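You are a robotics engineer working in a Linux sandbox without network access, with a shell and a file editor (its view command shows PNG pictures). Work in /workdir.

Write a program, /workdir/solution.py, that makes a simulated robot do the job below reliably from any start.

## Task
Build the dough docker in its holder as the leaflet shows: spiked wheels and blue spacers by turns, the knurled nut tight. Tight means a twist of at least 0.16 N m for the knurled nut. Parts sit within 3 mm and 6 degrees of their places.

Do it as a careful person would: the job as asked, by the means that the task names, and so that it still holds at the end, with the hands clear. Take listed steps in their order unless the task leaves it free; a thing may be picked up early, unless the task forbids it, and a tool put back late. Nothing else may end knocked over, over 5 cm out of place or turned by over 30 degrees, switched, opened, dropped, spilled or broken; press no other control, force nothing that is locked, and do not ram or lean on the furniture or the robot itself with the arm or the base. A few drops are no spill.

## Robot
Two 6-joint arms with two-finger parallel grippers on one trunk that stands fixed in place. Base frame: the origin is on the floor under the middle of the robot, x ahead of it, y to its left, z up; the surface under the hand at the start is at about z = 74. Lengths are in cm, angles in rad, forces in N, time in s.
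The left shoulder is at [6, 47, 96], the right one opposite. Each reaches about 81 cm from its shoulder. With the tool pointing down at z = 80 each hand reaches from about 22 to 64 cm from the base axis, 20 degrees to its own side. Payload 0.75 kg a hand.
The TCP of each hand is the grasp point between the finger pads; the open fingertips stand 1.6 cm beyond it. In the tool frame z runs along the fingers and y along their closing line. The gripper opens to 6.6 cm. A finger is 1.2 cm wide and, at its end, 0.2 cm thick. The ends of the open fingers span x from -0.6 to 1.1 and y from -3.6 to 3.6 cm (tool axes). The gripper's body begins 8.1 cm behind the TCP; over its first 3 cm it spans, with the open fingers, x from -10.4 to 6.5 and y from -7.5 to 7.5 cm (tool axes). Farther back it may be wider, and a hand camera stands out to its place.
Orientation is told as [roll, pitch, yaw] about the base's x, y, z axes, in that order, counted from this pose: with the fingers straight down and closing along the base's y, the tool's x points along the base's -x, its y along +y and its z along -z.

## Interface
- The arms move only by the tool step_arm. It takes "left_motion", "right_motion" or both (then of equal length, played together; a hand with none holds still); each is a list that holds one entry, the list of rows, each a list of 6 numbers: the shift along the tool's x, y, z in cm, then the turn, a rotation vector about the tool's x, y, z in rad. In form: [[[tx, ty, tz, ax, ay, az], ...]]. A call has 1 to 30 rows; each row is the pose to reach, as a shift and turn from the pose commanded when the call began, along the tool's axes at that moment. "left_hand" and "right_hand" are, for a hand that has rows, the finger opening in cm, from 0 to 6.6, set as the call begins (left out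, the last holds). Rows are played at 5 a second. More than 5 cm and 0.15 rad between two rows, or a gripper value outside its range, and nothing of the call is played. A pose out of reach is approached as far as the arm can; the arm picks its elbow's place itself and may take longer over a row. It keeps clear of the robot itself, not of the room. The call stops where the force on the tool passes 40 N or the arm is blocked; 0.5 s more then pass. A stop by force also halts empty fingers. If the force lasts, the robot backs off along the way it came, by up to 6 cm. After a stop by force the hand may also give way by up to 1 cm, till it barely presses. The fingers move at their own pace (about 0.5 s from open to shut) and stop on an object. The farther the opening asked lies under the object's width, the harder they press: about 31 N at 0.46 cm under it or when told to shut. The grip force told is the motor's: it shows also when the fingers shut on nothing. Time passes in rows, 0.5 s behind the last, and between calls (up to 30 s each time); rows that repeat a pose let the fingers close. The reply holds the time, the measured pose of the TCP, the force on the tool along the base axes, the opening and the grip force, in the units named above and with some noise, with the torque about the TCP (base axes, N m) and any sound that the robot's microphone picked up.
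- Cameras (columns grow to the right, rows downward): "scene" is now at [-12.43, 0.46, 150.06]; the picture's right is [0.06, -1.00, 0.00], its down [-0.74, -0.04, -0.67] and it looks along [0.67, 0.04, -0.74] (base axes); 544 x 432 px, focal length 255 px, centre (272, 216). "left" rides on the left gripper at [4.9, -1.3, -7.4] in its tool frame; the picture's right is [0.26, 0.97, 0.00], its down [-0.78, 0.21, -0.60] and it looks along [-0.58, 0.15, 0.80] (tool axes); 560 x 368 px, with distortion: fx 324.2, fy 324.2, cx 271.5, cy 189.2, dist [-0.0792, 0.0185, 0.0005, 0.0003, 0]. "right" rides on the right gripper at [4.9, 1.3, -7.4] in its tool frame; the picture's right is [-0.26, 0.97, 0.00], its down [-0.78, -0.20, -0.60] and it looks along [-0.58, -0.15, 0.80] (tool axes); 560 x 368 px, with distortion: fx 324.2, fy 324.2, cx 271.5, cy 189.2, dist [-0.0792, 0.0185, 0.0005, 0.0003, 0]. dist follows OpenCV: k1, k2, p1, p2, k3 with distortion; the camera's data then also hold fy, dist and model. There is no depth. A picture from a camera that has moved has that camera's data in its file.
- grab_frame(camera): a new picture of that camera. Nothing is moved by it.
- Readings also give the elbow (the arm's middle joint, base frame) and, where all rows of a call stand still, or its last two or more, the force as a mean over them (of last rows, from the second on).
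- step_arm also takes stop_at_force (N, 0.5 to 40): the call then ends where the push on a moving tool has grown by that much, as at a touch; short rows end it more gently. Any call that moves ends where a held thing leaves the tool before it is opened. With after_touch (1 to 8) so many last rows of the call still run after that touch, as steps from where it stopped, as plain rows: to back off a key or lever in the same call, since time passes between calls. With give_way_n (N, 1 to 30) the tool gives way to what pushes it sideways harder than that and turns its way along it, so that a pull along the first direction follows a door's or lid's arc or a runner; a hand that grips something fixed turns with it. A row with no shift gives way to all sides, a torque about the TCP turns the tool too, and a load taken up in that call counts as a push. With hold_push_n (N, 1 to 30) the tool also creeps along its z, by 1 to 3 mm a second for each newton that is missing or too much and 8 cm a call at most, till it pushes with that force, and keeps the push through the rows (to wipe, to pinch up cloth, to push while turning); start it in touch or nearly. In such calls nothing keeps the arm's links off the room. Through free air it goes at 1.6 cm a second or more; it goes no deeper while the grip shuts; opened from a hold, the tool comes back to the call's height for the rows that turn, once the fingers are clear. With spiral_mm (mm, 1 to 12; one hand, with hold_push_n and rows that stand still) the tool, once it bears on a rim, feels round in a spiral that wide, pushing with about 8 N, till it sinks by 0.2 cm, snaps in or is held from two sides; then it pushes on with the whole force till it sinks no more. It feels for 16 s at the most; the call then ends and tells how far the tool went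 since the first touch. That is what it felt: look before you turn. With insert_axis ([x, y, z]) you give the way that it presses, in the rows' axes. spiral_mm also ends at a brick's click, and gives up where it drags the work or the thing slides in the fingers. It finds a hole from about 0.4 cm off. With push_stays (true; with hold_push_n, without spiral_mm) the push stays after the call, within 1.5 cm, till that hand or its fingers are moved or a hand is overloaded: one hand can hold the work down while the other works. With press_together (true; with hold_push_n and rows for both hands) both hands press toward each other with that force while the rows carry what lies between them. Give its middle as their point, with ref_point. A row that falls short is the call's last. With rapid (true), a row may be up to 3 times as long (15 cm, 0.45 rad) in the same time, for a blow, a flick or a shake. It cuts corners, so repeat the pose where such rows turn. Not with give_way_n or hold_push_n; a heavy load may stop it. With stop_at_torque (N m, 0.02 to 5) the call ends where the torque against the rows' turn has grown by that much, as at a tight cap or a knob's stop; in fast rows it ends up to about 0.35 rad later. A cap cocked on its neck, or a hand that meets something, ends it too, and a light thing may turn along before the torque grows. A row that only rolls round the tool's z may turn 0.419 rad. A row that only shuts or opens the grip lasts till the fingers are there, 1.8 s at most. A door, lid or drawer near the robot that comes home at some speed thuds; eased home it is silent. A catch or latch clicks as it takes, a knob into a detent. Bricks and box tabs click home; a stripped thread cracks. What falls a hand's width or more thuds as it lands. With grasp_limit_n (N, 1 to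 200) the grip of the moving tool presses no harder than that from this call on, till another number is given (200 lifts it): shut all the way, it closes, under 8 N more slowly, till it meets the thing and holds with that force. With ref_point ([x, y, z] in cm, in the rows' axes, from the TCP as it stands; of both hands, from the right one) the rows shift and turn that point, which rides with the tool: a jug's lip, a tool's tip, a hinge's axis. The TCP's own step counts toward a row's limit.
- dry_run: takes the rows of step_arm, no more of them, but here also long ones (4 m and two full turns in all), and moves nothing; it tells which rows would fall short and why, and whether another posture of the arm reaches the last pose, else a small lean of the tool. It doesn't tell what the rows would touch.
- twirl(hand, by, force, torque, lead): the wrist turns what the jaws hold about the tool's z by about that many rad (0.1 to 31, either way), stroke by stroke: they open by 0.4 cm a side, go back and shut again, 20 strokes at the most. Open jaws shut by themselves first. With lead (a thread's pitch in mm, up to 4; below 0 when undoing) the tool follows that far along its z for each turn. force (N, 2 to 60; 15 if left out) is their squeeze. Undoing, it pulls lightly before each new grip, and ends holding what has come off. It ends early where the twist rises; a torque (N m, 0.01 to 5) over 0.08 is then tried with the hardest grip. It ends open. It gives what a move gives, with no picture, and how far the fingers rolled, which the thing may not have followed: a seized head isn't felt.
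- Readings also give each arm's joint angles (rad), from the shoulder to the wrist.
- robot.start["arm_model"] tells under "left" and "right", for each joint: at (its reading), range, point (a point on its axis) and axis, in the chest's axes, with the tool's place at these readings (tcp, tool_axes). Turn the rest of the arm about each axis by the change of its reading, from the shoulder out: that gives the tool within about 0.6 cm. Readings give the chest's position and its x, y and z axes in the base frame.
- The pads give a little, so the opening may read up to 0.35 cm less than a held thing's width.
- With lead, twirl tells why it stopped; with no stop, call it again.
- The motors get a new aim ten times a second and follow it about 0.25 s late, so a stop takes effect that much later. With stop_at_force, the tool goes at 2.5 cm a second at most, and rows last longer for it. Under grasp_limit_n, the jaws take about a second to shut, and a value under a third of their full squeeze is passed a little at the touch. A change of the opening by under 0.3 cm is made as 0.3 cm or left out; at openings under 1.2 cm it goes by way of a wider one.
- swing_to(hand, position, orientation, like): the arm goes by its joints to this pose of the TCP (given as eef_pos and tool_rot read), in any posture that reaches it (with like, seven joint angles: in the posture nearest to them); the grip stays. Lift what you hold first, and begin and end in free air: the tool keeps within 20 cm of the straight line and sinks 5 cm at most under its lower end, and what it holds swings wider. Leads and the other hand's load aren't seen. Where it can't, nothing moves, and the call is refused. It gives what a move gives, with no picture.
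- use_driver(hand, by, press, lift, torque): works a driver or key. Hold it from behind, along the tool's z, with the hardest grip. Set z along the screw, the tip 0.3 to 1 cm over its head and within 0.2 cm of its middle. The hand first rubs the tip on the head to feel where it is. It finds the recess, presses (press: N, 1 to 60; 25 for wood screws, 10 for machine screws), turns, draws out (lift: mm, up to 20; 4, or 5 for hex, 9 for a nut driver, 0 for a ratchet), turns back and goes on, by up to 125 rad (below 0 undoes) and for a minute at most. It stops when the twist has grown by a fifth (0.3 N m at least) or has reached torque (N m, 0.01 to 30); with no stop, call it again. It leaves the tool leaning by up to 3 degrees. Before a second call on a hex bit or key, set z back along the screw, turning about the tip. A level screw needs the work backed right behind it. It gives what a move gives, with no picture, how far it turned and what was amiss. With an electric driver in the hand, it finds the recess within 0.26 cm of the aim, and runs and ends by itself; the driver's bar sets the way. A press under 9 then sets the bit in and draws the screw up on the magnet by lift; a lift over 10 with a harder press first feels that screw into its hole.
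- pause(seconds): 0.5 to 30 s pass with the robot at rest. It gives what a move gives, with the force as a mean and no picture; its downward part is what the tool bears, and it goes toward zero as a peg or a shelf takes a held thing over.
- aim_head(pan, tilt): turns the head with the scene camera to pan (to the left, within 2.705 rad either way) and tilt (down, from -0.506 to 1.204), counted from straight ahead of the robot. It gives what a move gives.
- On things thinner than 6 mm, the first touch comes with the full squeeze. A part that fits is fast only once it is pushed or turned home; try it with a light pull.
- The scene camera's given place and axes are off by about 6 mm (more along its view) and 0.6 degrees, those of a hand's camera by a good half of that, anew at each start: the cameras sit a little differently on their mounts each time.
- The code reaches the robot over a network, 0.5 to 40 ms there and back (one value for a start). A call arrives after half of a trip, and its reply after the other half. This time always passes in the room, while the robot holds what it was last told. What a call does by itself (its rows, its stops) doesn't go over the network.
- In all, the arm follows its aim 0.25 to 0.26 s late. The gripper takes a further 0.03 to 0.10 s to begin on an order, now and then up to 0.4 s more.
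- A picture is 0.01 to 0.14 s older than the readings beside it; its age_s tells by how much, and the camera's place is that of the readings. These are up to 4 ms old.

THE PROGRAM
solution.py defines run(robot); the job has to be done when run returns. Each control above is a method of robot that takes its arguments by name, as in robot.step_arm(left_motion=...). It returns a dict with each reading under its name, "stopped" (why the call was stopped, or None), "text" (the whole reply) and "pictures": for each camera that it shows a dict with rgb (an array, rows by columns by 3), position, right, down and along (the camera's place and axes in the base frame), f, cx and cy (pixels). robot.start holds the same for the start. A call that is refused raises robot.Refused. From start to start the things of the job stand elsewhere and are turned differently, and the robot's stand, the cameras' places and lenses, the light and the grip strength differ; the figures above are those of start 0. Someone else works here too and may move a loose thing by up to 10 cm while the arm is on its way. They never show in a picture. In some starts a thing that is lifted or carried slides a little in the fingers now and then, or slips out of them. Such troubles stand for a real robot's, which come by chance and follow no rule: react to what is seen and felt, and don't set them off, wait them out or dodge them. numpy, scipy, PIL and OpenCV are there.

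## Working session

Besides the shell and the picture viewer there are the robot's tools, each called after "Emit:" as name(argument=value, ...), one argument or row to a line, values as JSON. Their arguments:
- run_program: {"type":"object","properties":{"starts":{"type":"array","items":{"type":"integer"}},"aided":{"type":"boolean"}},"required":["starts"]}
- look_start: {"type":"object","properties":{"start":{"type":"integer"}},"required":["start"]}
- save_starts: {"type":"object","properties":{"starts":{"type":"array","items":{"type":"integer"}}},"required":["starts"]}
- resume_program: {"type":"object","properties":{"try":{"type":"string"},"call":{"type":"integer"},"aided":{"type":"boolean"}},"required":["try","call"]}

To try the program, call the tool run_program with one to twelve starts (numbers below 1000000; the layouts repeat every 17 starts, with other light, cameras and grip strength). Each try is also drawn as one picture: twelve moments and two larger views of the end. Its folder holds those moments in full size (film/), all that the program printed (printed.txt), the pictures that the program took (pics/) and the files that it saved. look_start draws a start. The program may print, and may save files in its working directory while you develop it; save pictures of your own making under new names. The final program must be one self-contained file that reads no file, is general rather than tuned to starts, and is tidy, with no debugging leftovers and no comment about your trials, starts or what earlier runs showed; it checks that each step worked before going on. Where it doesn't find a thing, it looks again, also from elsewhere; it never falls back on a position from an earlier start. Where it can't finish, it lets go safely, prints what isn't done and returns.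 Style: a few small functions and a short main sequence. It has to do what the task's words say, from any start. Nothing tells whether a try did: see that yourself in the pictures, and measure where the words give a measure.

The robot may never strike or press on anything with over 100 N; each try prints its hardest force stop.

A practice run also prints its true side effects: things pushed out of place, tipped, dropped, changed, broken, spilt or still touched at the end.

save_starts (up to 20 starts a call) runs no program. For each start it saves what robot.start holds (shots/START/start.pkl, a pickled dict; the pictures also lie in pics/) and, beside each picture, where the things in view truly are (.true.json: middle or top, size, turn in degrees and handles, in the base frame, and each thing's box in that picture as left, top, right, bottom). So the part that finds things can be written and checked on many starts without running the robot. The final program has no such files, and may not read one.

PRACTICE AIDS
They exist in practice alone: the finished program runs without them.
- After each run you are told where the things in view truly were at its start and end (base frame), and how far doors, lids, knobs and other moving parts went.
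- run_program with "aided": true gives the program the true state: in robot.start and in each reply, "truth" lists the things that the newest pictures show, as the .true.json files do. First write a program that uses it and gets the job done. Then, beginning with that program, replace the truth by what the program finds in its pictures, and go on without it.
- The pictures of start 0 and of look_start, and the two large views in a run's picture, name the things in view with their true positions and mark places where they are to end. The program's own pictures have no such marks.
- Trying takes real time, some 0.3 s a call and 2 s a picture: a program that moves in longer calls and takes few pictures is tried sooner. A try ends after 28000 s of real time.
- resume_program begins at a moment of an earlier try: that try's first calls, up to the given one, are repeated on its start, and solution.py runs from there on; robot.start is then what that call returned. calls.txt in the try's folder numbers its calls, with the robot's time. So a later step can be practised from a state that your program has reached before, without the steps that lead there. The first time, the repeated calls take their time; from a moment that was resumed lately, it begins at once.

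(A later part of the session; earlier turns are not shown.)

```bash
cd /workdir; cat src/h_pick.py src/i_holder.py src/j_tip.py
```

```text
# ---------------------------------------------------------------- picking up and putting down

PAD_X, HOVER = 0.3, shift(z=-4.5)
LEANS = (0, 0.2, 0.45, 0.65, -0.3)
FAR_LEANS = (0, 0.3, -0.3, 0.6, -0.6, -0.75, -0.9)


def table_grip(point, yaw, lean, pad_x=PAD_X):
    """The tool pose whose pads lie over a point of the table, with the fingertips just clear of it."""
    height = 0.12 + 0.5 * abs(np.sin(lean)) + 0.55 * np.cos(lean)
    return tool(point + (0, 0, height), yaw, lean) @ shift(-pad_x, 0, -1.1)


def righting(kind, held):
    """The lean that has a part in the hand most nearly upright, and by how much that falls short."""
    x, _, z = held[:3, 2] * (1 if kind.name == "nut" else -np.sign(held[2, 2]))
    lean = np.clip(np.arctan2(x, -z), min(FAR_LEANS), max(LEANS))
    return lean, np.arccos(min(1, x * np.sin(lean) - z * np.cos(lean)))


def part_grips(thing, ways):
    """The grips on a round part for some (cost, arm, lean), best those that can set it upright.

    On a wheel each finger lies between two spikes.
    """
    yaws = heading(thing.pose) + (YAWS[1::2] if thing.kind is WHEEL else YAWS)
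    grips = [(cost, arm, table_grip(thing.pose[:3, 3], yaw, lean)) for cost, arm, lean in ways for yaw in yaws]
    return [Option(cost + 20 * righting(thing.kind, inverse(grip) @ thing.pose @ thing.kind.lying)[1], arm,
                   [grip @ HOVER, grip], 2 * thing.kind.radius) for cost, arm, grip in grips]


def withdraw(arm, width):
    """Lets go and backs out along the fingers."""
    arm.let_go(wide(width))
    arm.slide(arm.pose @ HOVER)


def shut_on(arm, width, **options):
    """Squeezes a thing of some width; unless the fingers meet it, the hand backs out again."""
    arm.grip(width - 0.75, **options)
    if arm.squeeze < 7 or arm.opening > width + 0.2:
        withdraw(arm, width)
        raise Unfinished("the fingers did not get hold")


def take(arm, grip, width, feel=1.2):
    for short in (2.8, 1.6):
        arm.slide(grip @ shift(z=-short), wide(width))
    arm.land(grip, feel)
    shut_on(arm, width)


def refit(view, thing):
    """Fits a thing as it was known to lie, else in every other way and leaning; tells whether that succeeded."""
    kinds = RESTS[thing.kind.name]
    alike = [(kind, thing.pose, 0.005) for kind in kinds if kind.height == thing.kind.height]
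    others = [(kind, thing.pose @ turn(z=yaw), 0.1) for kind in kinds if kind.radius for yaw in kind.turns]
    for guesses in (alike, others):
        fits = [(view.seek(kind.solids, pose, [0.6, 0.6, 0.2, tilt, tilt, 0.1], 1.0, (8, 5, 3, 2)), kind)
                for kind, pose, tilt in guesses]
        if good := [(fit.support / kind.least, kind, fit.pose) for fit, kind in fits if fit.support > kind.least]:
            _, thing.kind, thing.pose = max(good, key=lambda entry: entry[0])
            return True
    return False


def measure(bench, arm, thing):
    """Looks at a thing from close by and gives it as it lies now."""
    view = bench.look(arm)
    bench.note(view)
    found = min(bench.lying(thing.kind), key=lambda other: apart(other, thing), default=None)
    if found and apart(found, thing) < 3:
        if refit(view, found):
            return found
        bench.things.remove(found)
    raise Unfinished(f"the {thing.kind.name} is not where it was")


def approach(bench, things, grips):
    """Brings a hand to the first pose of the best of all grips(thing), and looks at that thing from there.

    Gives the thing and the option for it as it lies now, or twice None if no option can be taken.
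    """
    for _ in range(4):
        options = [(thing, option) for thing in things if (option := bench.choose(grips(thing), but=[thing]))]
        if not options:
            return None, None
        thing, option = min(options, key=lambda entry: entry[1].cost)
        arm, kind = option.arm, thing.kind
        bench.travel(arm, option.poses[0], OPEN if option.width else 0)
        things = [thing := measure(bench, arm, thing)]
        option = bench.choose([one for one in grips(thing) if one.arm is arm and arm.miss(one.poses[0]) < 2.5], things)
        if option and thing.kind is kind:
            return thing, option
    raise Unfinished(f"found no good grip on the {kind.name}")


def pick(bench, things, grips):
    """Takes up one of some things by the best of all grips(thing); gives the arm that holds it, or None."""
    thing, option = approach(bench, things, grips)
    if option is None:
        return None
    arm, (_, grip) = option.arm, option.poses
    take(arm, grip, option.width)
    bench.things.remove(thing)
    pose = inverse(arm.pose) @ lifted(thing.pose, arm.pose[2, 3] - grip[2, 3])
    arm.held = Thing(UPRIGHT[thing.kind.name], pose @ thing.kind.lying)
    arm.slide(lifted(arm.pose, 5))
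    return arm


def put_down(bench, arm, toward, avoid=()):
    """Lays what a hand holds on a free spot of the table, well in reach of the arm toward."""
    kind, held = arm.held.kind, arm.held.pose
    spots = GRID[::12, ::12].reshape(-1, 2)
    obstacles = bench.obstacles() + [footprint(thing)[0] for thing in avoid]
    room = np.min([gap(obstacle, spots) for obstacle in obstacles] + [bench.room[cell(spots)] - 4], axis=0)
    free = np.minimum(room, bench.inside(spots)) > (kind.radius or 8) + 3
    costs = 0.3 * np.maximum(norm(spots - toward.shoulder[:2], axis=1) - 52, 0) + 0.05 * norm(spots - arm.pose[:2, 3], axis=1)
    costs += 0.5 * np.maximum(29 - spots[:, 0], 0)
    rests = ([table_grip(np.zeros(3), 0, righting(kind, held)[0])] if kind.radius else
             [lying @ inverse(held) for lying in [frame.lying for frame in LYING_FRAMES] + [shift(-8, 0, -FOOT)]])
    poses = [(cost, on_table(*spot, yaw) @ rest)
             for cost, spot in zip(costs[free], spots[free]) for yaw in YAWS[::2] for rest in rests]
    option = bench.choose([Option(cost, arm, [lifted(pose, 5), lifted(pose, 2)]) for cost, pose in poses if pose[2, 2] < -0.6])
    if option is None:
        raise Unfinished(f"no free spot for the {kind.name}")
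    bench.travel(arm, option.poses[0])
    arm.land(lifted(option.poses[0], -4.9))
    place = arm.pose @ held
    withdraw(arm, arm.opening)
    if kind is FRAME:
        kind = max(LYING_FRAMES, key=lambda frame: (place @ inverse(frame.lying))[2, 2])
    elif kind is NUT and abs(place[2, 2]) < 0.4:
        kind = NUT_ON_RIM
    place = place @ inverse(kind.lying)
    bench.things.append(Thing(kind, on_table(*place[:2, 3], heading(place))))


def drags(bench, thing):
    """Ways to set shut fingers on a round part and draw it along, best to where it has most room."""
    point, options = thing.pose[:3, 3], []
    obstacles = [obstacle for obstacle in bench.obstacles([thing]) if obstacle.top > point[2] + 0.3]
    for way in ring(6, 0, 12):
        track = np.linspace(point, point + way, 5)
        room = np.min([gap(obstacle, track) for obstacle in obstacles] + [bench.room[cell(track)], bench.inside(track)], axis=0)
        if room.min() > min(room[0], thing.kind.radius) - 0.2:
            options += [Option(abs(lean) - min(room[-1], 10), arm, [grip @ HOVER, grip, shift(*way) @ grip], 0)
                        for lean in FAR_LEANS for yaw in YAWS for arm in bench.free_arms(point)
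                        for grip in [table_grip(point + (0, 0, thing.kind.height), yaw, lean)]]
    return options


def drag_out(bench, things):
    """Draws one of some round parts out of a spot where no hand can grip it."""
    thing, option = approach(bench, things, lambda thing: drags(bench, thing))
    if option is None:
        raise Unfinished("no part is to be had that is needed now")
    arm, (_, start, end) = option.arm, option.poses
    arm.slide(start @ shift(z=-1.6))
    arm.land(start, 0.6)
    arm.sink(lifted(end, arm.pose[2, 3] - end[2, 3] - 0.2))
    arm.slide(end @ HOVER)
    thing.pose = end @ inverse(start) @ thing.pose
    bench.note(bench.look(arm))


def move_part(bench, things, toward=None, avoid=()):
    """Brings one of some round parts to a better spot, with whichever hand can."""
    ways = [(abs(abs(lean) - 0.25), arm, lean) for arm in bench.arms if not arm.held for lean in FAR_LEANS]
    if arm := pick(bench, things, lambda thing: part_grips(thing, ways)):
        put_down(bench, arm, toward or arm, avoid)
    else:
        drag_out(bench, things)


# ---------------------------------------------------------------- bringing the holder in reach

# The tool's poses, in the frame's axes, for holding the axle's top with the closing line along the handle.
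# They lean such that the hand's camera sees the frame's foot.
TOP_GRIPS = [tool((0, 0, -2.3), yaw, 0.2) @ shift(-PAD_X, 0, -0.3) for yaw in (np.pi / 2, -np.pi / 2)]


def straight_down(arm, point, roll=0.0):
    """The tool pose that points down at a point with the last joint at roll."""
    way = point - arm.shoulder
    pose = tool(point, np.arctan2(way[1], way[0]) + np.pi)
    return pose @ turn(z=roll - arm.joints_for(pose)[5])


def top_grips(bench, arm, seat, spare=1.0):
    """The grips by which an arm can set the frame on a seat, with the back of the hand clear of the leaflet."""
    return [grip for grip in TOP_GRIPS if bench.room[cell(apply(seat @ grip, HAND_BALLS[6, :3]))] > -2
            and arm.reaches(seat @ grip, spare) and arm.reaches(lifted(seat @ grip, 5), spare)]


def suits(bench, taker, holder, spare):
    """Whether, with the holder there, one arm can set the frame in and either arm can turn the nut."""
    seat = holder @ SEAT
    return top_grips(bench, taker, seat, spare) and any(
        arm.reaches(straight_down(arm, seat[:3, 3] + (0, 0, 1.8)), spare) for arm in bench.arms)


def trail(holder, way, length):
    """The holder on its way when it is pulled by its ring: it swings round as a trailer of some length does."""
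    count, poses = int(norm(way) / 2) + 1, [holder @ SOCKET]
    for _ in range(count):
        front = poses[-1][:3, 3] + way / count
        tail = apply(poses[-1], (length, 0, 0)) - front
        poses.append(upright(front, np.arctan2(tail[1], tail[0])))
    return [Thing(HOLDER, pose @ inverse(SOCKET)) for pose in poses[1:]]


def plan_pull(bench, taker):
    """The least troublesome pull that makes the holder suit: its way, its sweep, and the things in that."""
    plans, socket = [], (bench.holder.pose @ SOCKET)[:3, 3]
    for way in block(range(-30, 11, 2), range(-24, 25, 2), [0]):
        trails = [trail(bench.holder.pose, way, length) for length in (16, 40)]
        if all(suits(bench, taker, holders[-1].pose, 1.8) for holders in trails):
            sweep = sum(trails, [])
            corners = np.vstack([apply(holder.pose, PLATE) for holder in sweep])
            margin = min(bench.room[cell(corners)].min(), bench.inside(corners).min(), gap(ROBOT_BASE, corners).min() - 2.4)
            blockers = [thing for thing in bench.things if overlaps(thing, sweep, 0.7)]
            shoulders = np.array([arm.shoulder[:2] for arm in bench.arms if norm(socket + way - arm.shoulder) < 69])
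            relays = sum(norm(shoulders - thing.pose[:2, 3], axis=1).min() > 66 for thing in bench.things if thing.kind.radius)
            cost = norm(way) + 5 * relays + sum(6 if thing.kind.radius else 40 for thing in blockers) + 20 * max(0, 2 - margin)
            plans.append((cost, way, sweep, blockers))
    if not plans:
        raise Unfinished("the holder cannot be brought in reach")
    return min(plans, key=lambda plan: plan[0])[1:]


def holder_grips(bench, way):
    """Ways to pull the holder by its ring, best along the closing line, or else lengthwise by its fork."""
    holder = bench.holder.pose
    socket, fork = apply(holder @ SOCKET, (0, 0, 1.3)), apply(holder, (7.2, 0, 5))
    grips = [(2 * abs(np.cos(yaw - np.arctan2(way[1], way[0]))), socket, yaw, 2 * RING_RADIUS, way) for yaw in YAWS]
    grips += [(20 + width, fork, heading(holder) + k * np.pi / 2, width, 6 * holder[:3, 0])
              for k, width in enumerate((4.4, 2.45) * 2)]
    return [Option(cost + abs(lean), arm, [grip @ shift(z=-9), grip, shift(*way) @ grip], width)
            for cost, point, yaw, width, way in grips for lean in FAR_LEANS
            for grip in [table_grip(point, yaw, lean)] for arm in bench.free_arms(point)]


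def pull(bench, way):
    """Pulls the holder some way, taking some weight off it, and finds it again."""
    option = bench.choose(holder_grips(bench, way), but=[bench.holder])
    if option is None:
        raise Unfinished("no way to grip the holder")
    arm, (hover, grip, end) = option.arm, option.poses
    way, point = (end - grip)[:3, 3], grip[:3, 3]
    bench.travel(arm, hover, OPEN)
    fit = bench.look(arm).seek(HOLDER.solids, bench.holder.pose, [0.6, 0.6, 0.4, 0.01, 0.01, 0.03], 1.0)
    if fit.support < 0.55:
        raise Unfinished("the holder is not where it was")
    grip = shift(*apply(fit.pose @ inverse(bench.holder.pose), point) - point) @ grip
    take(arm, grip, option.width)
    start, gone, lead = lifted(arm.pose, 2), 0 * way, 2 * way / norm(way)
    for _ in range(3):
        poses = line(shift(*gone) @ start, shift(*way + lead) @ start, 0.7)
        free = arm.follow([arm.joints_for(pose) for pose in poses], free=False)
        gone = (arm.pose - start)[:3, 3] * (1, 1, 0)
        if not free or norm(way - gone) < 1:
            break
        lead += (way - gone) / max(1, norm(way - gone) / 2)
    if arm.squeeze > 5:
        arm.slide(shift(*gone) @ lifted(start, -2), free=False)
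    withdraw(arm, option.width)
    bench.holder = trail(bench.holder.pose, gone, 20)[-1]
    locate_holder(bench)
    calibrate(bench, arm, 1)


def bring_holder(bench, taker):
    """Pulls the holder to where the arms can do their work, first clearing its way."""
    for _ in range(12):
        if suits(bench, taker, bench.holder.pose, 1.25):
            return
        way, sweep, blockers = plan_pull(bench, taker)
        if any(thing.kind.radius for thing in blockers):
            move_part(bench, [thing for thing in blockers if thing.kind.radius], avoid=sweep)
        else:
            pull(bench, way / np.ceil(norm(way) / 10))
    raise Unfinished("the holder did not come in reach")


# ---------------------------------------------------------------- finding the axle's tip

def beside(arm, pose, tip):
    """Two poses, turned as a given one, in which the camera sees the tip on either side of the fingers."""
    seen = apply(inverse(pose), tip)
    return [arm.eased(pose @ shift(*seen - (x, y * arm.sign, 5.6)), tip) for x, y in ((1.5, 4.7), (0.5, -4.6))]


def tip_rays(view, guess, reach):
    """Where a view shows an even grey disc with edges along the thread's outline: (score, way from the camera)."""
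    colour = view.colour * np.float32((1, 4, 1))
    slope = (cv2.Sobel(colour, -1, 1, 0) + 1j * cv2.Sobel(colour, -1, 0, 1)) / 8
    power = (abs(slope) ** 2).sum(2)
    grain = (slope ** 2).sum(2) / (power + 0.012 ** 2)
    layers = np.float32(np.dstack([grain.real, grain.imag, power / (power + 0.012 ** 2), view.colour[..., 2]]))
    steps = np.linspace(-reach, reach, 171)
    points = guess + block(steps, steps, [0])
    pixels = view.project(points)

    def around(pattern):
        return sample(layers, pixels[:, None] + view.project(pattern) - view.project(guess))

    face = around(guess + np.r_[ring(0.17, 0, 12), ring(0.08, 0, 6)]).mean(1)
    score = -0.45 * face[:, 2] - np.maximum(abs(face[:, 3]) - 0.2, 0)
    for corners in (lathed((0.39, -1.3), (0.39, -0.1), (0.29, 0)), ring(0.29, 0)):
        outline, _, normals = view.outline(guess + corners)
        upper = outline[:, 2] > guess[2] - 1.29
        found = around(outline[upper])
        score += ((found[..., 0] - 1j * found[..., 1]) * (normals[upper] @ (1, 1j)) ** 2).real.mean(1) / 2
    score = np.float32(score * (sample(view.hidden, pixels[None])[0] == 0)).reshape(171, 171)
    peaks = np.flatnonzero((score > 0.15) & (score == cv2.dilate(score, np.ones((15, 15)))))
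    return [(score.flat[peak], points[peak] - view.pose[:3, 3]) for peak in peaks]


def find_tip(views, guess, reach):
    """The point near a guess where the rays of two views best meet on the axle's end, and their score."""
    cameras, best = np.array([view.pose[:3, 3] for view in views]), (guess, 0.0)
    for pair in product(*[tip_rays(view, guess, reach) for view in views]):
        scores, rays = map(np.array, zip(*pair))
        lengths = np.linalg.lstsq(rays.T * (1, -1), cameras[1] - cameras[0], rcond=None)[0]
        ends = cameras + lengths[:, None] * rays
        score = scores.mean() - 0.4 * norm(ends[0] - ends[1]) ** 2 - 0.5 * ((ends[:, 2].mean() - guess[2]) / reach) ** 2
        if score > best[1]:
            best = ends.mean(0), score
    return best


def sight_tip(bench, arm, poses, guess, reach=2.0):
    """Looks at the tip from two poses beside it; gives its place and the last view."""
    bench.travel(arm, poses[0])
    views = [bench.look(arm)]
    arm.slide(poses[1], pitch=3)
    views.append(bench.look(arm))
    tip, score = find_tip(views, guess, reach)
    if score < 0.25:
        raise Unfinished("the axle's tip is not where it should be")
    return tip, views[1]
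```

```bash
cd /workdir; cat src/k_frame.py src/l_thread.py src/m_nut.py src/n_main.py
```

```text
# ---------------------------------------------------------------- the frame

HANDLE_WIDTH, AXLE_WIDTH = 2.6, 1.0


def handle_grips(thing, arm):
    """Ways to take the lying frame by the near end of its handle."""
    frame = thing.pose @ thing.kind.lying
    point = np.r_[apply(frame, (9.9, 0, HANDLE_Z))[:2], thing.pose[2, 3]]
    grips = [(abs(lean) + flip, table_grip(point, heading(frame) + flip * np.pi, lean))
             for lean in (-0.7, -0.5, -0.25, 0, 0.25, 0.5) for flip in (0, 1)]
    return [Option(cost, arm, [grip @ shift(z=-9), grip], HANDLE_WIDTH) for cost, grip in grips]


def hold_out(bench, giver, grips):
    """Turns the frame upright where the other hand can take it by one of the grips."""
    taker, options = bench.other(giver), []
    for point in block((34, 41), (-9, 0, 9), (TABLE + 24, TABLE + 29)):
        for yaw in YAWS:
            for tilt in (0, -0.3, 0.3):
                frame = upright(point, yaw) @ turn(x=tilt)
                pose = frame @ inverse(giver.held.pose)
                if giver.reaches(pose) and any(
                        all(taker.reaches(stop, 1.5) for stop in [frame @ grip] + beside(taker, frame @ grip, point))
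                        for grip in grips):
                    options.append(Option(10 * abs(tilt), giver, [pose, pose @ HOVER @ HOVER]))
    option = bench.choose(options)
    if option is None:
        raise Unfinished("no place to hand the frame over")
    bench.travel(giver, option.poses[0])


def hand_over(bench, giver):
    """Passes the frame from the hand that has its handle to the other, which takes the top of its axle."""
    taker = bench.other(giver)
    grips = top_grips(bench, taker, bench.seat)
    hold_out(bench, giver, grips)
    frame = giver.pose @ giver.held.pose
    option = bench.choose([Option(0, taker, beside(taker, frame @ grip, frame[:3, 3]) + [frame @ grip], AXLE_WIDTH)
                           for grip in grips], [giver.held])
    if option is None:
        raise Unfinished("no way to take the frame by its axle")
    tip, _ = sight_tip(bench, taker, option.poses, frame[:3, 3], 3.5)
    error = shift(*tip - frame[:3, 3])
    taker.slide(error @ option.poses[2] @ HOVER)
    take(taker, error @ option.poses[2], AXLE_WIDTH, 0)
    taker.held = Thing(FRAME, inverse(taker.pose) @ error @ frame)
    withdraw(giver, OPEN)
    giver.slide(giver.pose @ HOVER)


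def sight_frame(bench, arm):
    """The poses of the frame in the hand and of its seat, from one picture by that hand."""
    view, pinch = arm.look(), arm.pose @ arm.held.pose @ PINCH
    frame = best_of(view.fit(FRAME_FROM_ABOVE, pinch @ turn(x=tilt) @ turn(z=yaw) @ shift(z=drop),
                             [0.08, 0.25, 0.3, 0.05, 0.012, 0.1], (12, 8, 5, 3, 2))
                    for tilt, yaw, drop in block(np.linspace(-0.24, 0.24, 7), np.linspace(-0.3, 0.3, 5), (0, -0.7)))
    view.hide(FRAME.solids, frame.pose @ inverse(PINCH), 2)
    view.hide(finger_solids(arm.opening), arm.pose)
    holder = view.seek(HOLDER.solids, bench.holder.pose, [0.5, 0.5, 0.15, 0.01, 0.01, 0.02], 0.8)
    if frame.support < 0.42 or holder.support < 0.6:
        raise Unfinished("the frame is not to be seen over the holder")
    holder = view.fit([Solid(PLATE)] + HOLDER.solids[1:3], holder.pose, [0.3, 0.3, 0.02] + [1e-4] * 3, (5, 3, 2))
    socket = apply(holder.pose @ SOCKET, (0, 0, RING_TOP))
    return (inverse(arm.pose) @ frame.pose @ inverse(PINCH),
            upright(socket, heading(holder.pose)) @ shift(z=-RING_TOP) @ inverse(SOCKET) @ SEAT)


def is_seated(bench, arm):
    """Whether the foot of the frame in a hand is seen to be down in the socket."""
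    with suppress(Unfinished):
        held, seat = sight_frame(bench, arm)
        foot = apply(inverse(seat) @ arm.pose @ held, (0, 0, FOOT))
        return norm(foot[:2]) < 1.4 and foot[2] < FOOT + 0.75
    return False


def insert(bench, arm):
    """Sets the frame's foot on the socket's rim at a slant, and sweeps it across till it drops in."""
    def at(along, high, slant=0.0, aside=0.0):
        side = np.sign(apply(inverse(seat), arm.shoulder)[0])
        return seat @ shift(side * along, aside, FOOT + high) @ turn(y=side * slant) @ shift(z=-FOOT) @ inverse(held)

    held, seat = arm.held.pose, bench.seat
    nearer = (arm.shoulder - seat[:3, 3]) * (1, 1, 0)
    bench.travel(arm, shift(*5 * nearer / norm(nearer)) @ at(0, 10.5))
    for aside in (0, 0, 0.15, -0.15, 0, 0.25, -0.25):
        for _ in range(4):
            held, seat = sight_frame(bench, arm)
            if arm.miss(at(3, 5)) < 0.7:
                break
            arm.slide(at(3, 5))
        for high in (3.6, 2.9, 2.3):
            arm.slide(at(-0.45, high, 0.06, aside))
        for along, high, slant, pitch in ((-0.45, 1, 0.06, 0.7), (0.9, 0.7, 0.06, 0.25), (0, 0.1, 0, 0.25)):
            arm.slide(at(along, high, slant, aside), free=False, pitch=pitch)
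        if is_seated(bench, arm):
            return
        arm.slide(at(0, 4), free=False)
        arm.slide(at(3, 5))
    raise Unfinished("the frame's foot did not go into the socket")


def set_frame(bench):
    """Takes the frame up by its handle, hands it over, sets it in the holder and sees that it stands there."""
    if bench.frame_is_out():
        holding = next((arm for arm in bench.arms if arm.held), None)
        if holding and holding.held.kind is not FRAME:
            put_down(bench, holding, holding)
            holding = None
        if holding:
            giver = holding if holding.opening > 1.5 * AXLE_WIDTH else bench.other(holding)
        else:
            giver = bench.free_arms(bench.lying(FRAME)[0].pose[:3, 3])[0]
        taker = bench.other(giver)
        bring_holder(bench, taker)
        if not (holding or pick(bench, bench.lying(FRAME), lambda thing: handle_grips(thing, giver))):
            raise Unfinished("no way to grip the frame")
        if giver.held:
            hand_over(bench, giver)
        insert(bench, taker)
        withdraw(taker, AXLE_WIDTH)
    tip = bench.seat[:3, 3]
    option = bench.choose([Option(0, arm, beside(arm, tool(tip, yaw, 0.4), tip))
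                           for arm in bench.arms for yaw in YAWS])
    if option is None:
        raise Unfinished("no arm reaches the axle")
    sight_tip(bench, option.arm, option.poses, tip)
    bench.built.append(FRAME)


# ---------------------------------------------------------------- wheels and spacers

def over_axle(bench, arm, held):
    """The best way to hold a part level at the axle: two poses beside the tip, then on it and down the axle."""
    tip = bench.seat[:3, 3]
    poses = [upright(tip, yaw) @ inverse(held) for yaw in YAWS]
    return bench.choose([Option(0, arm, beside(arm, pose, tip) + [pose, lifted(pose, -5)]) for pose in poses], [bench.holder])


def fetch(bench, kind):
    """Has a hand hold a part of this kind such that it can put it on the axle; gives that arm."""
    def grips(thing):
        return part_grips(thing, ways if thing.kind is kind else [])

    for arm in bench.arms:
        if arm.held:
            return arm
    ways = [(onward.cost + 2 * abs(lean - 0.4), arm, lean) for arm in bench.arms for lean in LEANS
            if (onward := over_axle(bench, arm, inverse(table_grip(np.zeros(3), 0, lean))))]
    if not ways:
        raise Unfinished("no arm reaches the axle")
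    for _ in range(5):
        if arm := pick(bench, bench.lying(kind), grips):
            return arm
        move_part(bench, bench.lying(kind), min(ways, key=lambda way: way[0])[1])
    raise Unfinished(f"no {kind.name} has come to lie upright and in reach")


def aim_at_tip(bench, arm):
    """Sights the tip and the held part; gives the pose that sets the part on the tip."""
    option = over_axle(bench, arm, arm.held.pose)
    if option is None:
        raise Unfinished(f"no way to hold the {arm.held.kind.name} over the axle")
    tip, view = sight_tip(bench, arm, option.poses, bench.seat[:3, 3])
    fit = view.seek(arm.held.kind.solids, arm.pose @ arm.held.pose, [0.3] * 3 + [0.03, 0.03, 0.1], 0.4, (16, 10, 6, 3, 2))
    if fit.support < 0.55:
        raise Unfinished(f"the {arm.held.kind.name} is not to be seen in the hand")
    arm.held.pose = inverse(arm.pose) @ fit.pose
    return upright(tip, heading(option.poses[2] @ arm.held.pose)) @ inverse(arm.held.pose)


def slip_on(bench, arm):
    """Lowers the held part over the tip, trying a little aside if it does not sink; gives the pose at the tip."""
    for aside in np.r_[np.zeros((2, 3)), ring(0.13, 0, 3), -ring(0.13, 0, 3)]:
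        goal = shift(*aside) @ aim_at_tip(bench, arm)
        for height in (1.7, 1.0):
            arm.slide(lifted(goal, height), pitch=2.5)
        arm.settle(lifted(goal, 0.4))
        if arm.sink(lifted(goal, -0.7)) < 0.5 and arm.sink(lifted(goal, -1.2)) < 0.95:
            return goal
        arm.slide(lifted(goal, 3))
    raise Unfinished(f"the {arm.held.kind.name} did not go over the tip")


def guide_down(bench, arm, depth):
    """Guides the held part some way down the axle, righting the frame if that leans, and lets it drop."""
    goal, kind = slip_on(bench, arm), arm.held.kind
    back = bench.way_upright((goal @ arm.held.pose)[:3, 3], 0.75)
    way = back * (norm(back) > 0.4) - (0, 0, depth)
    for share in (0.55, 1):
        if arm.sink(shift(*share * way) @ goal) > 0.6:
            arm.slide(lifted(goal, 3))
            raise Unfinished(f"the {kind.name} did not slide down the axle")
    arm.let_go(wide(2 * kind.radius))
    arm.slide(lifted(goal, 4))


def tops_stack(bench, kind, height):
    """Whether the top of the stack is seen to be blue for a spacer, and spiked but not blue for a wheel."""
    top = bench.seat @ shift(z=height)
    for slant in (0.3, 0.6, 0):
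        if view := bench.look_at(top[:3, 3], 15 - height, slant):
            pixels = view.project(apply(top, [ring(radius, 0) for radius in (0.7, 1.0, 1.3)]))
            is_blue = np.mean(sample(view.colour, pixels)[..., 2] > 0.4) > 0.12
            spiked = (view.seek(WHEEL.solids, lifted(top, -WHEEL.height) @ turn(z=yaw), [0.5, 0.5, 0.15, 0.02, 0.02, 0.1], 0.8)
                      .support > 0.45 for yaw in WHEEL.turns[::2])
            if is_blue if kind is SPACER else not is_blue and any(spiked):
                return True
    return False


def thread_part(bench):
    """Puts the next part on the axle, unless one has fallen onto it, and sees that it lies on top."""
    kind, top = ORDER[len(bench.built)], bench.stack_top
    if not (bench.missing()[kind.name] and tops_stack(bench, kind, top + kind.height)):
        guide_down(bench, fetch(bench, kind), min(5, -top - 0.5))
        if not tops_stack(bench, kind, top + kind.height) and search(bench):
            raise Unfinished(f"the {kind.name} is not on the axle")
    bench.built.append(kind)


# ---------------------------------------------------------------- the nut

NUT_WIDTH, STROKE = 2 * NUT.radius, 2.85
NUT_FOOT = -1.05  # under the tip, halfway down the thread
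NUT_GRIP = np.array([0, 0, 2.1])  # the TCP over the nut's foot, with the fingertips clear of the top wheel
TIGHT = 0.18  # N m over the twist of the freely running nut


def seat_nut(bench):
    """Sets the nut on the tip, where it stays without the hand."""
    arm = fetch(bench, NUT)
    slip_on(bench, arm)
    arm.sink(arm.pose)
    arm.let_go(wide(NUT_WIDTH))
    arm.slide(lifted(arm.pose, 4))


def across(bench, arm):
    """The angle of the last joint at which the fingers close across the holder."""
    return (arm.joints_for(tool(bench.seat[:3, 3], heading(bench.seat)))[5] + np.pi / 2) % np.pi - np.pi / 2


def sight_nut(bench, arm, guess, roll):
    """Opens the hand, turns it to roll and finds the nut between the fingers."""
    arm.grip(OPEN)
    arm.roll(roll)
    fit = bench.look(arm).seek(NUT.solids, shift(*guess), [0.4] * 3 + [0.04, 0.04, 0.1], 1.0, (16, 10, 6, 3, 2))
    if fit.support < 0.68 or abs(fit.pose[2, 3] - bench.seat[2, 3] - NUT_FOOT) > 1.1:
        arm.slide(lifted(arm.pose, 4))
        raise Unfinished("the nut is not to be seen on the axle")
    return fit.pose[:3, 3]


def grip_nut(arm, place, roll, within, force):
    arm.settle(straight_down(arm, place + NUT_GRIP, roll), within)
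    shut_on(arm, NUT_WIDTH, grasp_limit_n=force)


def straighten(bench, arm, nut, within):
    """Rights the frame, which a twist tilts, by shutting the fingers where the nut belongs; gives the nut's place."""
    for slack in np.linspace(0, 0.1, 6):
        nut = sight_nut(bench, arm, nut, across(bench, arm))
        back = bench.way_upright(nut)
        if norm(back) < within + slack:
            return nut
        grip_nut(arm, nut + back, across(bench, arm), 0.08, 25)
    withdraw(arm, OPEN)
    raise Unfinished("the frame does not stay upright")


def twist_home(arm, running):
    """Twists the gripped nut slowly till the readings show it tight, or it has turned too far for that."""
    twists = [0, 0]
    for _ in range(24):
        arm.play([arm.aim @ turn(z=0.025)] * 2)
        twists.append(arm.twist - running)
        if np.mean(twists[-3:]) > TIGHT:
            return True
    return False


def screw_down(bench, arm, nut):
    """Turns the nut stroke by stroke till it is stopped, then twists it tight; gives its place."""
    runs = []
    for stroke in range(14):
        nut = sight_nut(bench, arm, nut, -STROKE)
        bench.way_upright(nut)
        grip_nut(arm, nut, -STROKE, 0.2, 25)
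        if arm.roll(STROKE, pace=0.2, stop_at_torque=0.12, **({"hold_push_n": 4} if stroke == 0 else {})):
            runs.append(arm.twist)
        else:
            grip_nut(arm, straighten(bench, arm, nut, 0.25), across(bench, arm), 0.15, 200)
            if twist_home(arm, np.median(runs or 0.06)):
                return nut
    withdraw(arm, OPEN)
    raise Unfinished("the nut did not get tight")


def fit_nut(bench):
    """Puts the nut on, unless it is, and tightens it, leaving the frame upright."""
    if bench.lying(NUT) or any(arm.held for arm in bench.arms):
        seat_nut(bench)
    nut = apply(bench.seat, (0, 0, NUT_FOOT))
    option = bench.choose([Option(0, arm, [arm.eased(straight_down(arm, nut + (0, 0, 5.5), across(bench, arm)), nut)]
                                  + [straight_down(arm, nut + NUT_GRIP, roll) for roll in np.linspace(-2.5, 2.5, 9)], OPEN)
                           for arm in bench.arms], [bench.holder])
    if option is None:
        raise Unfinished("no arm can turn the nut")
    arm = option.arm
    bench.travel(arm, option.poses[0], OPEN)
    nut = sight_nut(bench, arm, nut, across(bench, arm))
    arm.slide(straight_down(arm, nut + NUT_GRIP, across(bench, arm)))
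    nut = screw_down(bench, arm, straighten(bench, arm, nut, 0.4))
    straighten(bench, arm, nut, 0.1)
    withdraw(arm, OPEN)


# ---------------------------------------------------------------- the job

def recover(bench, setbacks):
    """Looks over the bench again; after every second setback a held part is laid down, to be gripped anew."""
    bench.shunned += [arm.joints for arm in bench.arms if arm.miss(arm.rest) > 5]
    if bench.holder:
        bench.note(locate_holder(bench))
        calibrate(bench, bench.free_arms(bench.holder.pose[:3, 3])[0], 1)
        for arm in bench.arms:
            if arm.held and arm.opening > 1.5 * AXLE_WIDTH and setbacks % 2 == 0:
                put_down(bench, arm, arm)
        search(bench)


def attempt(bench, step):
    for setbacks in range(7):
        try:
            if setbacks:
                recover(bench, setbacks)
            step(bench)
            bench.shunned = []
            return
        except (Unfinished, bench.robot.Refused) as trouble:
            print("Setback:", trouble)
    raise Unfinished


def clear_hands(bench):
    for arm in bench.arms:
        with suppress(Unfinished, bench.robot.Refused):
            if arm.held:
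                put_down(bench, arm, arm)
        with suppress(Unfinished, bench.robot.Refused):
            bench.park(arm)


STEPS = [("find the things", survey), ("set the frame in the holder", set_frame),
         *[(f"put on {kind.name} {number // 2 + 1}", thread_part) for number, kind in enumerate(STACK)],
         ("put on the nut and tighten it", fit_nut)]


def run(robot):
    bench = Bench(robot)
    for number, (_, step) in enumerate(STEPS):
        try:
            attempt(bench, step)
        except Unfinished:
            print("Not done:", "; ".join(name for name, _ in STEPS[number:]))
            break
    else:
        print("The dough docker is built and its nut is tight.")
    clear_hands(bench)
```

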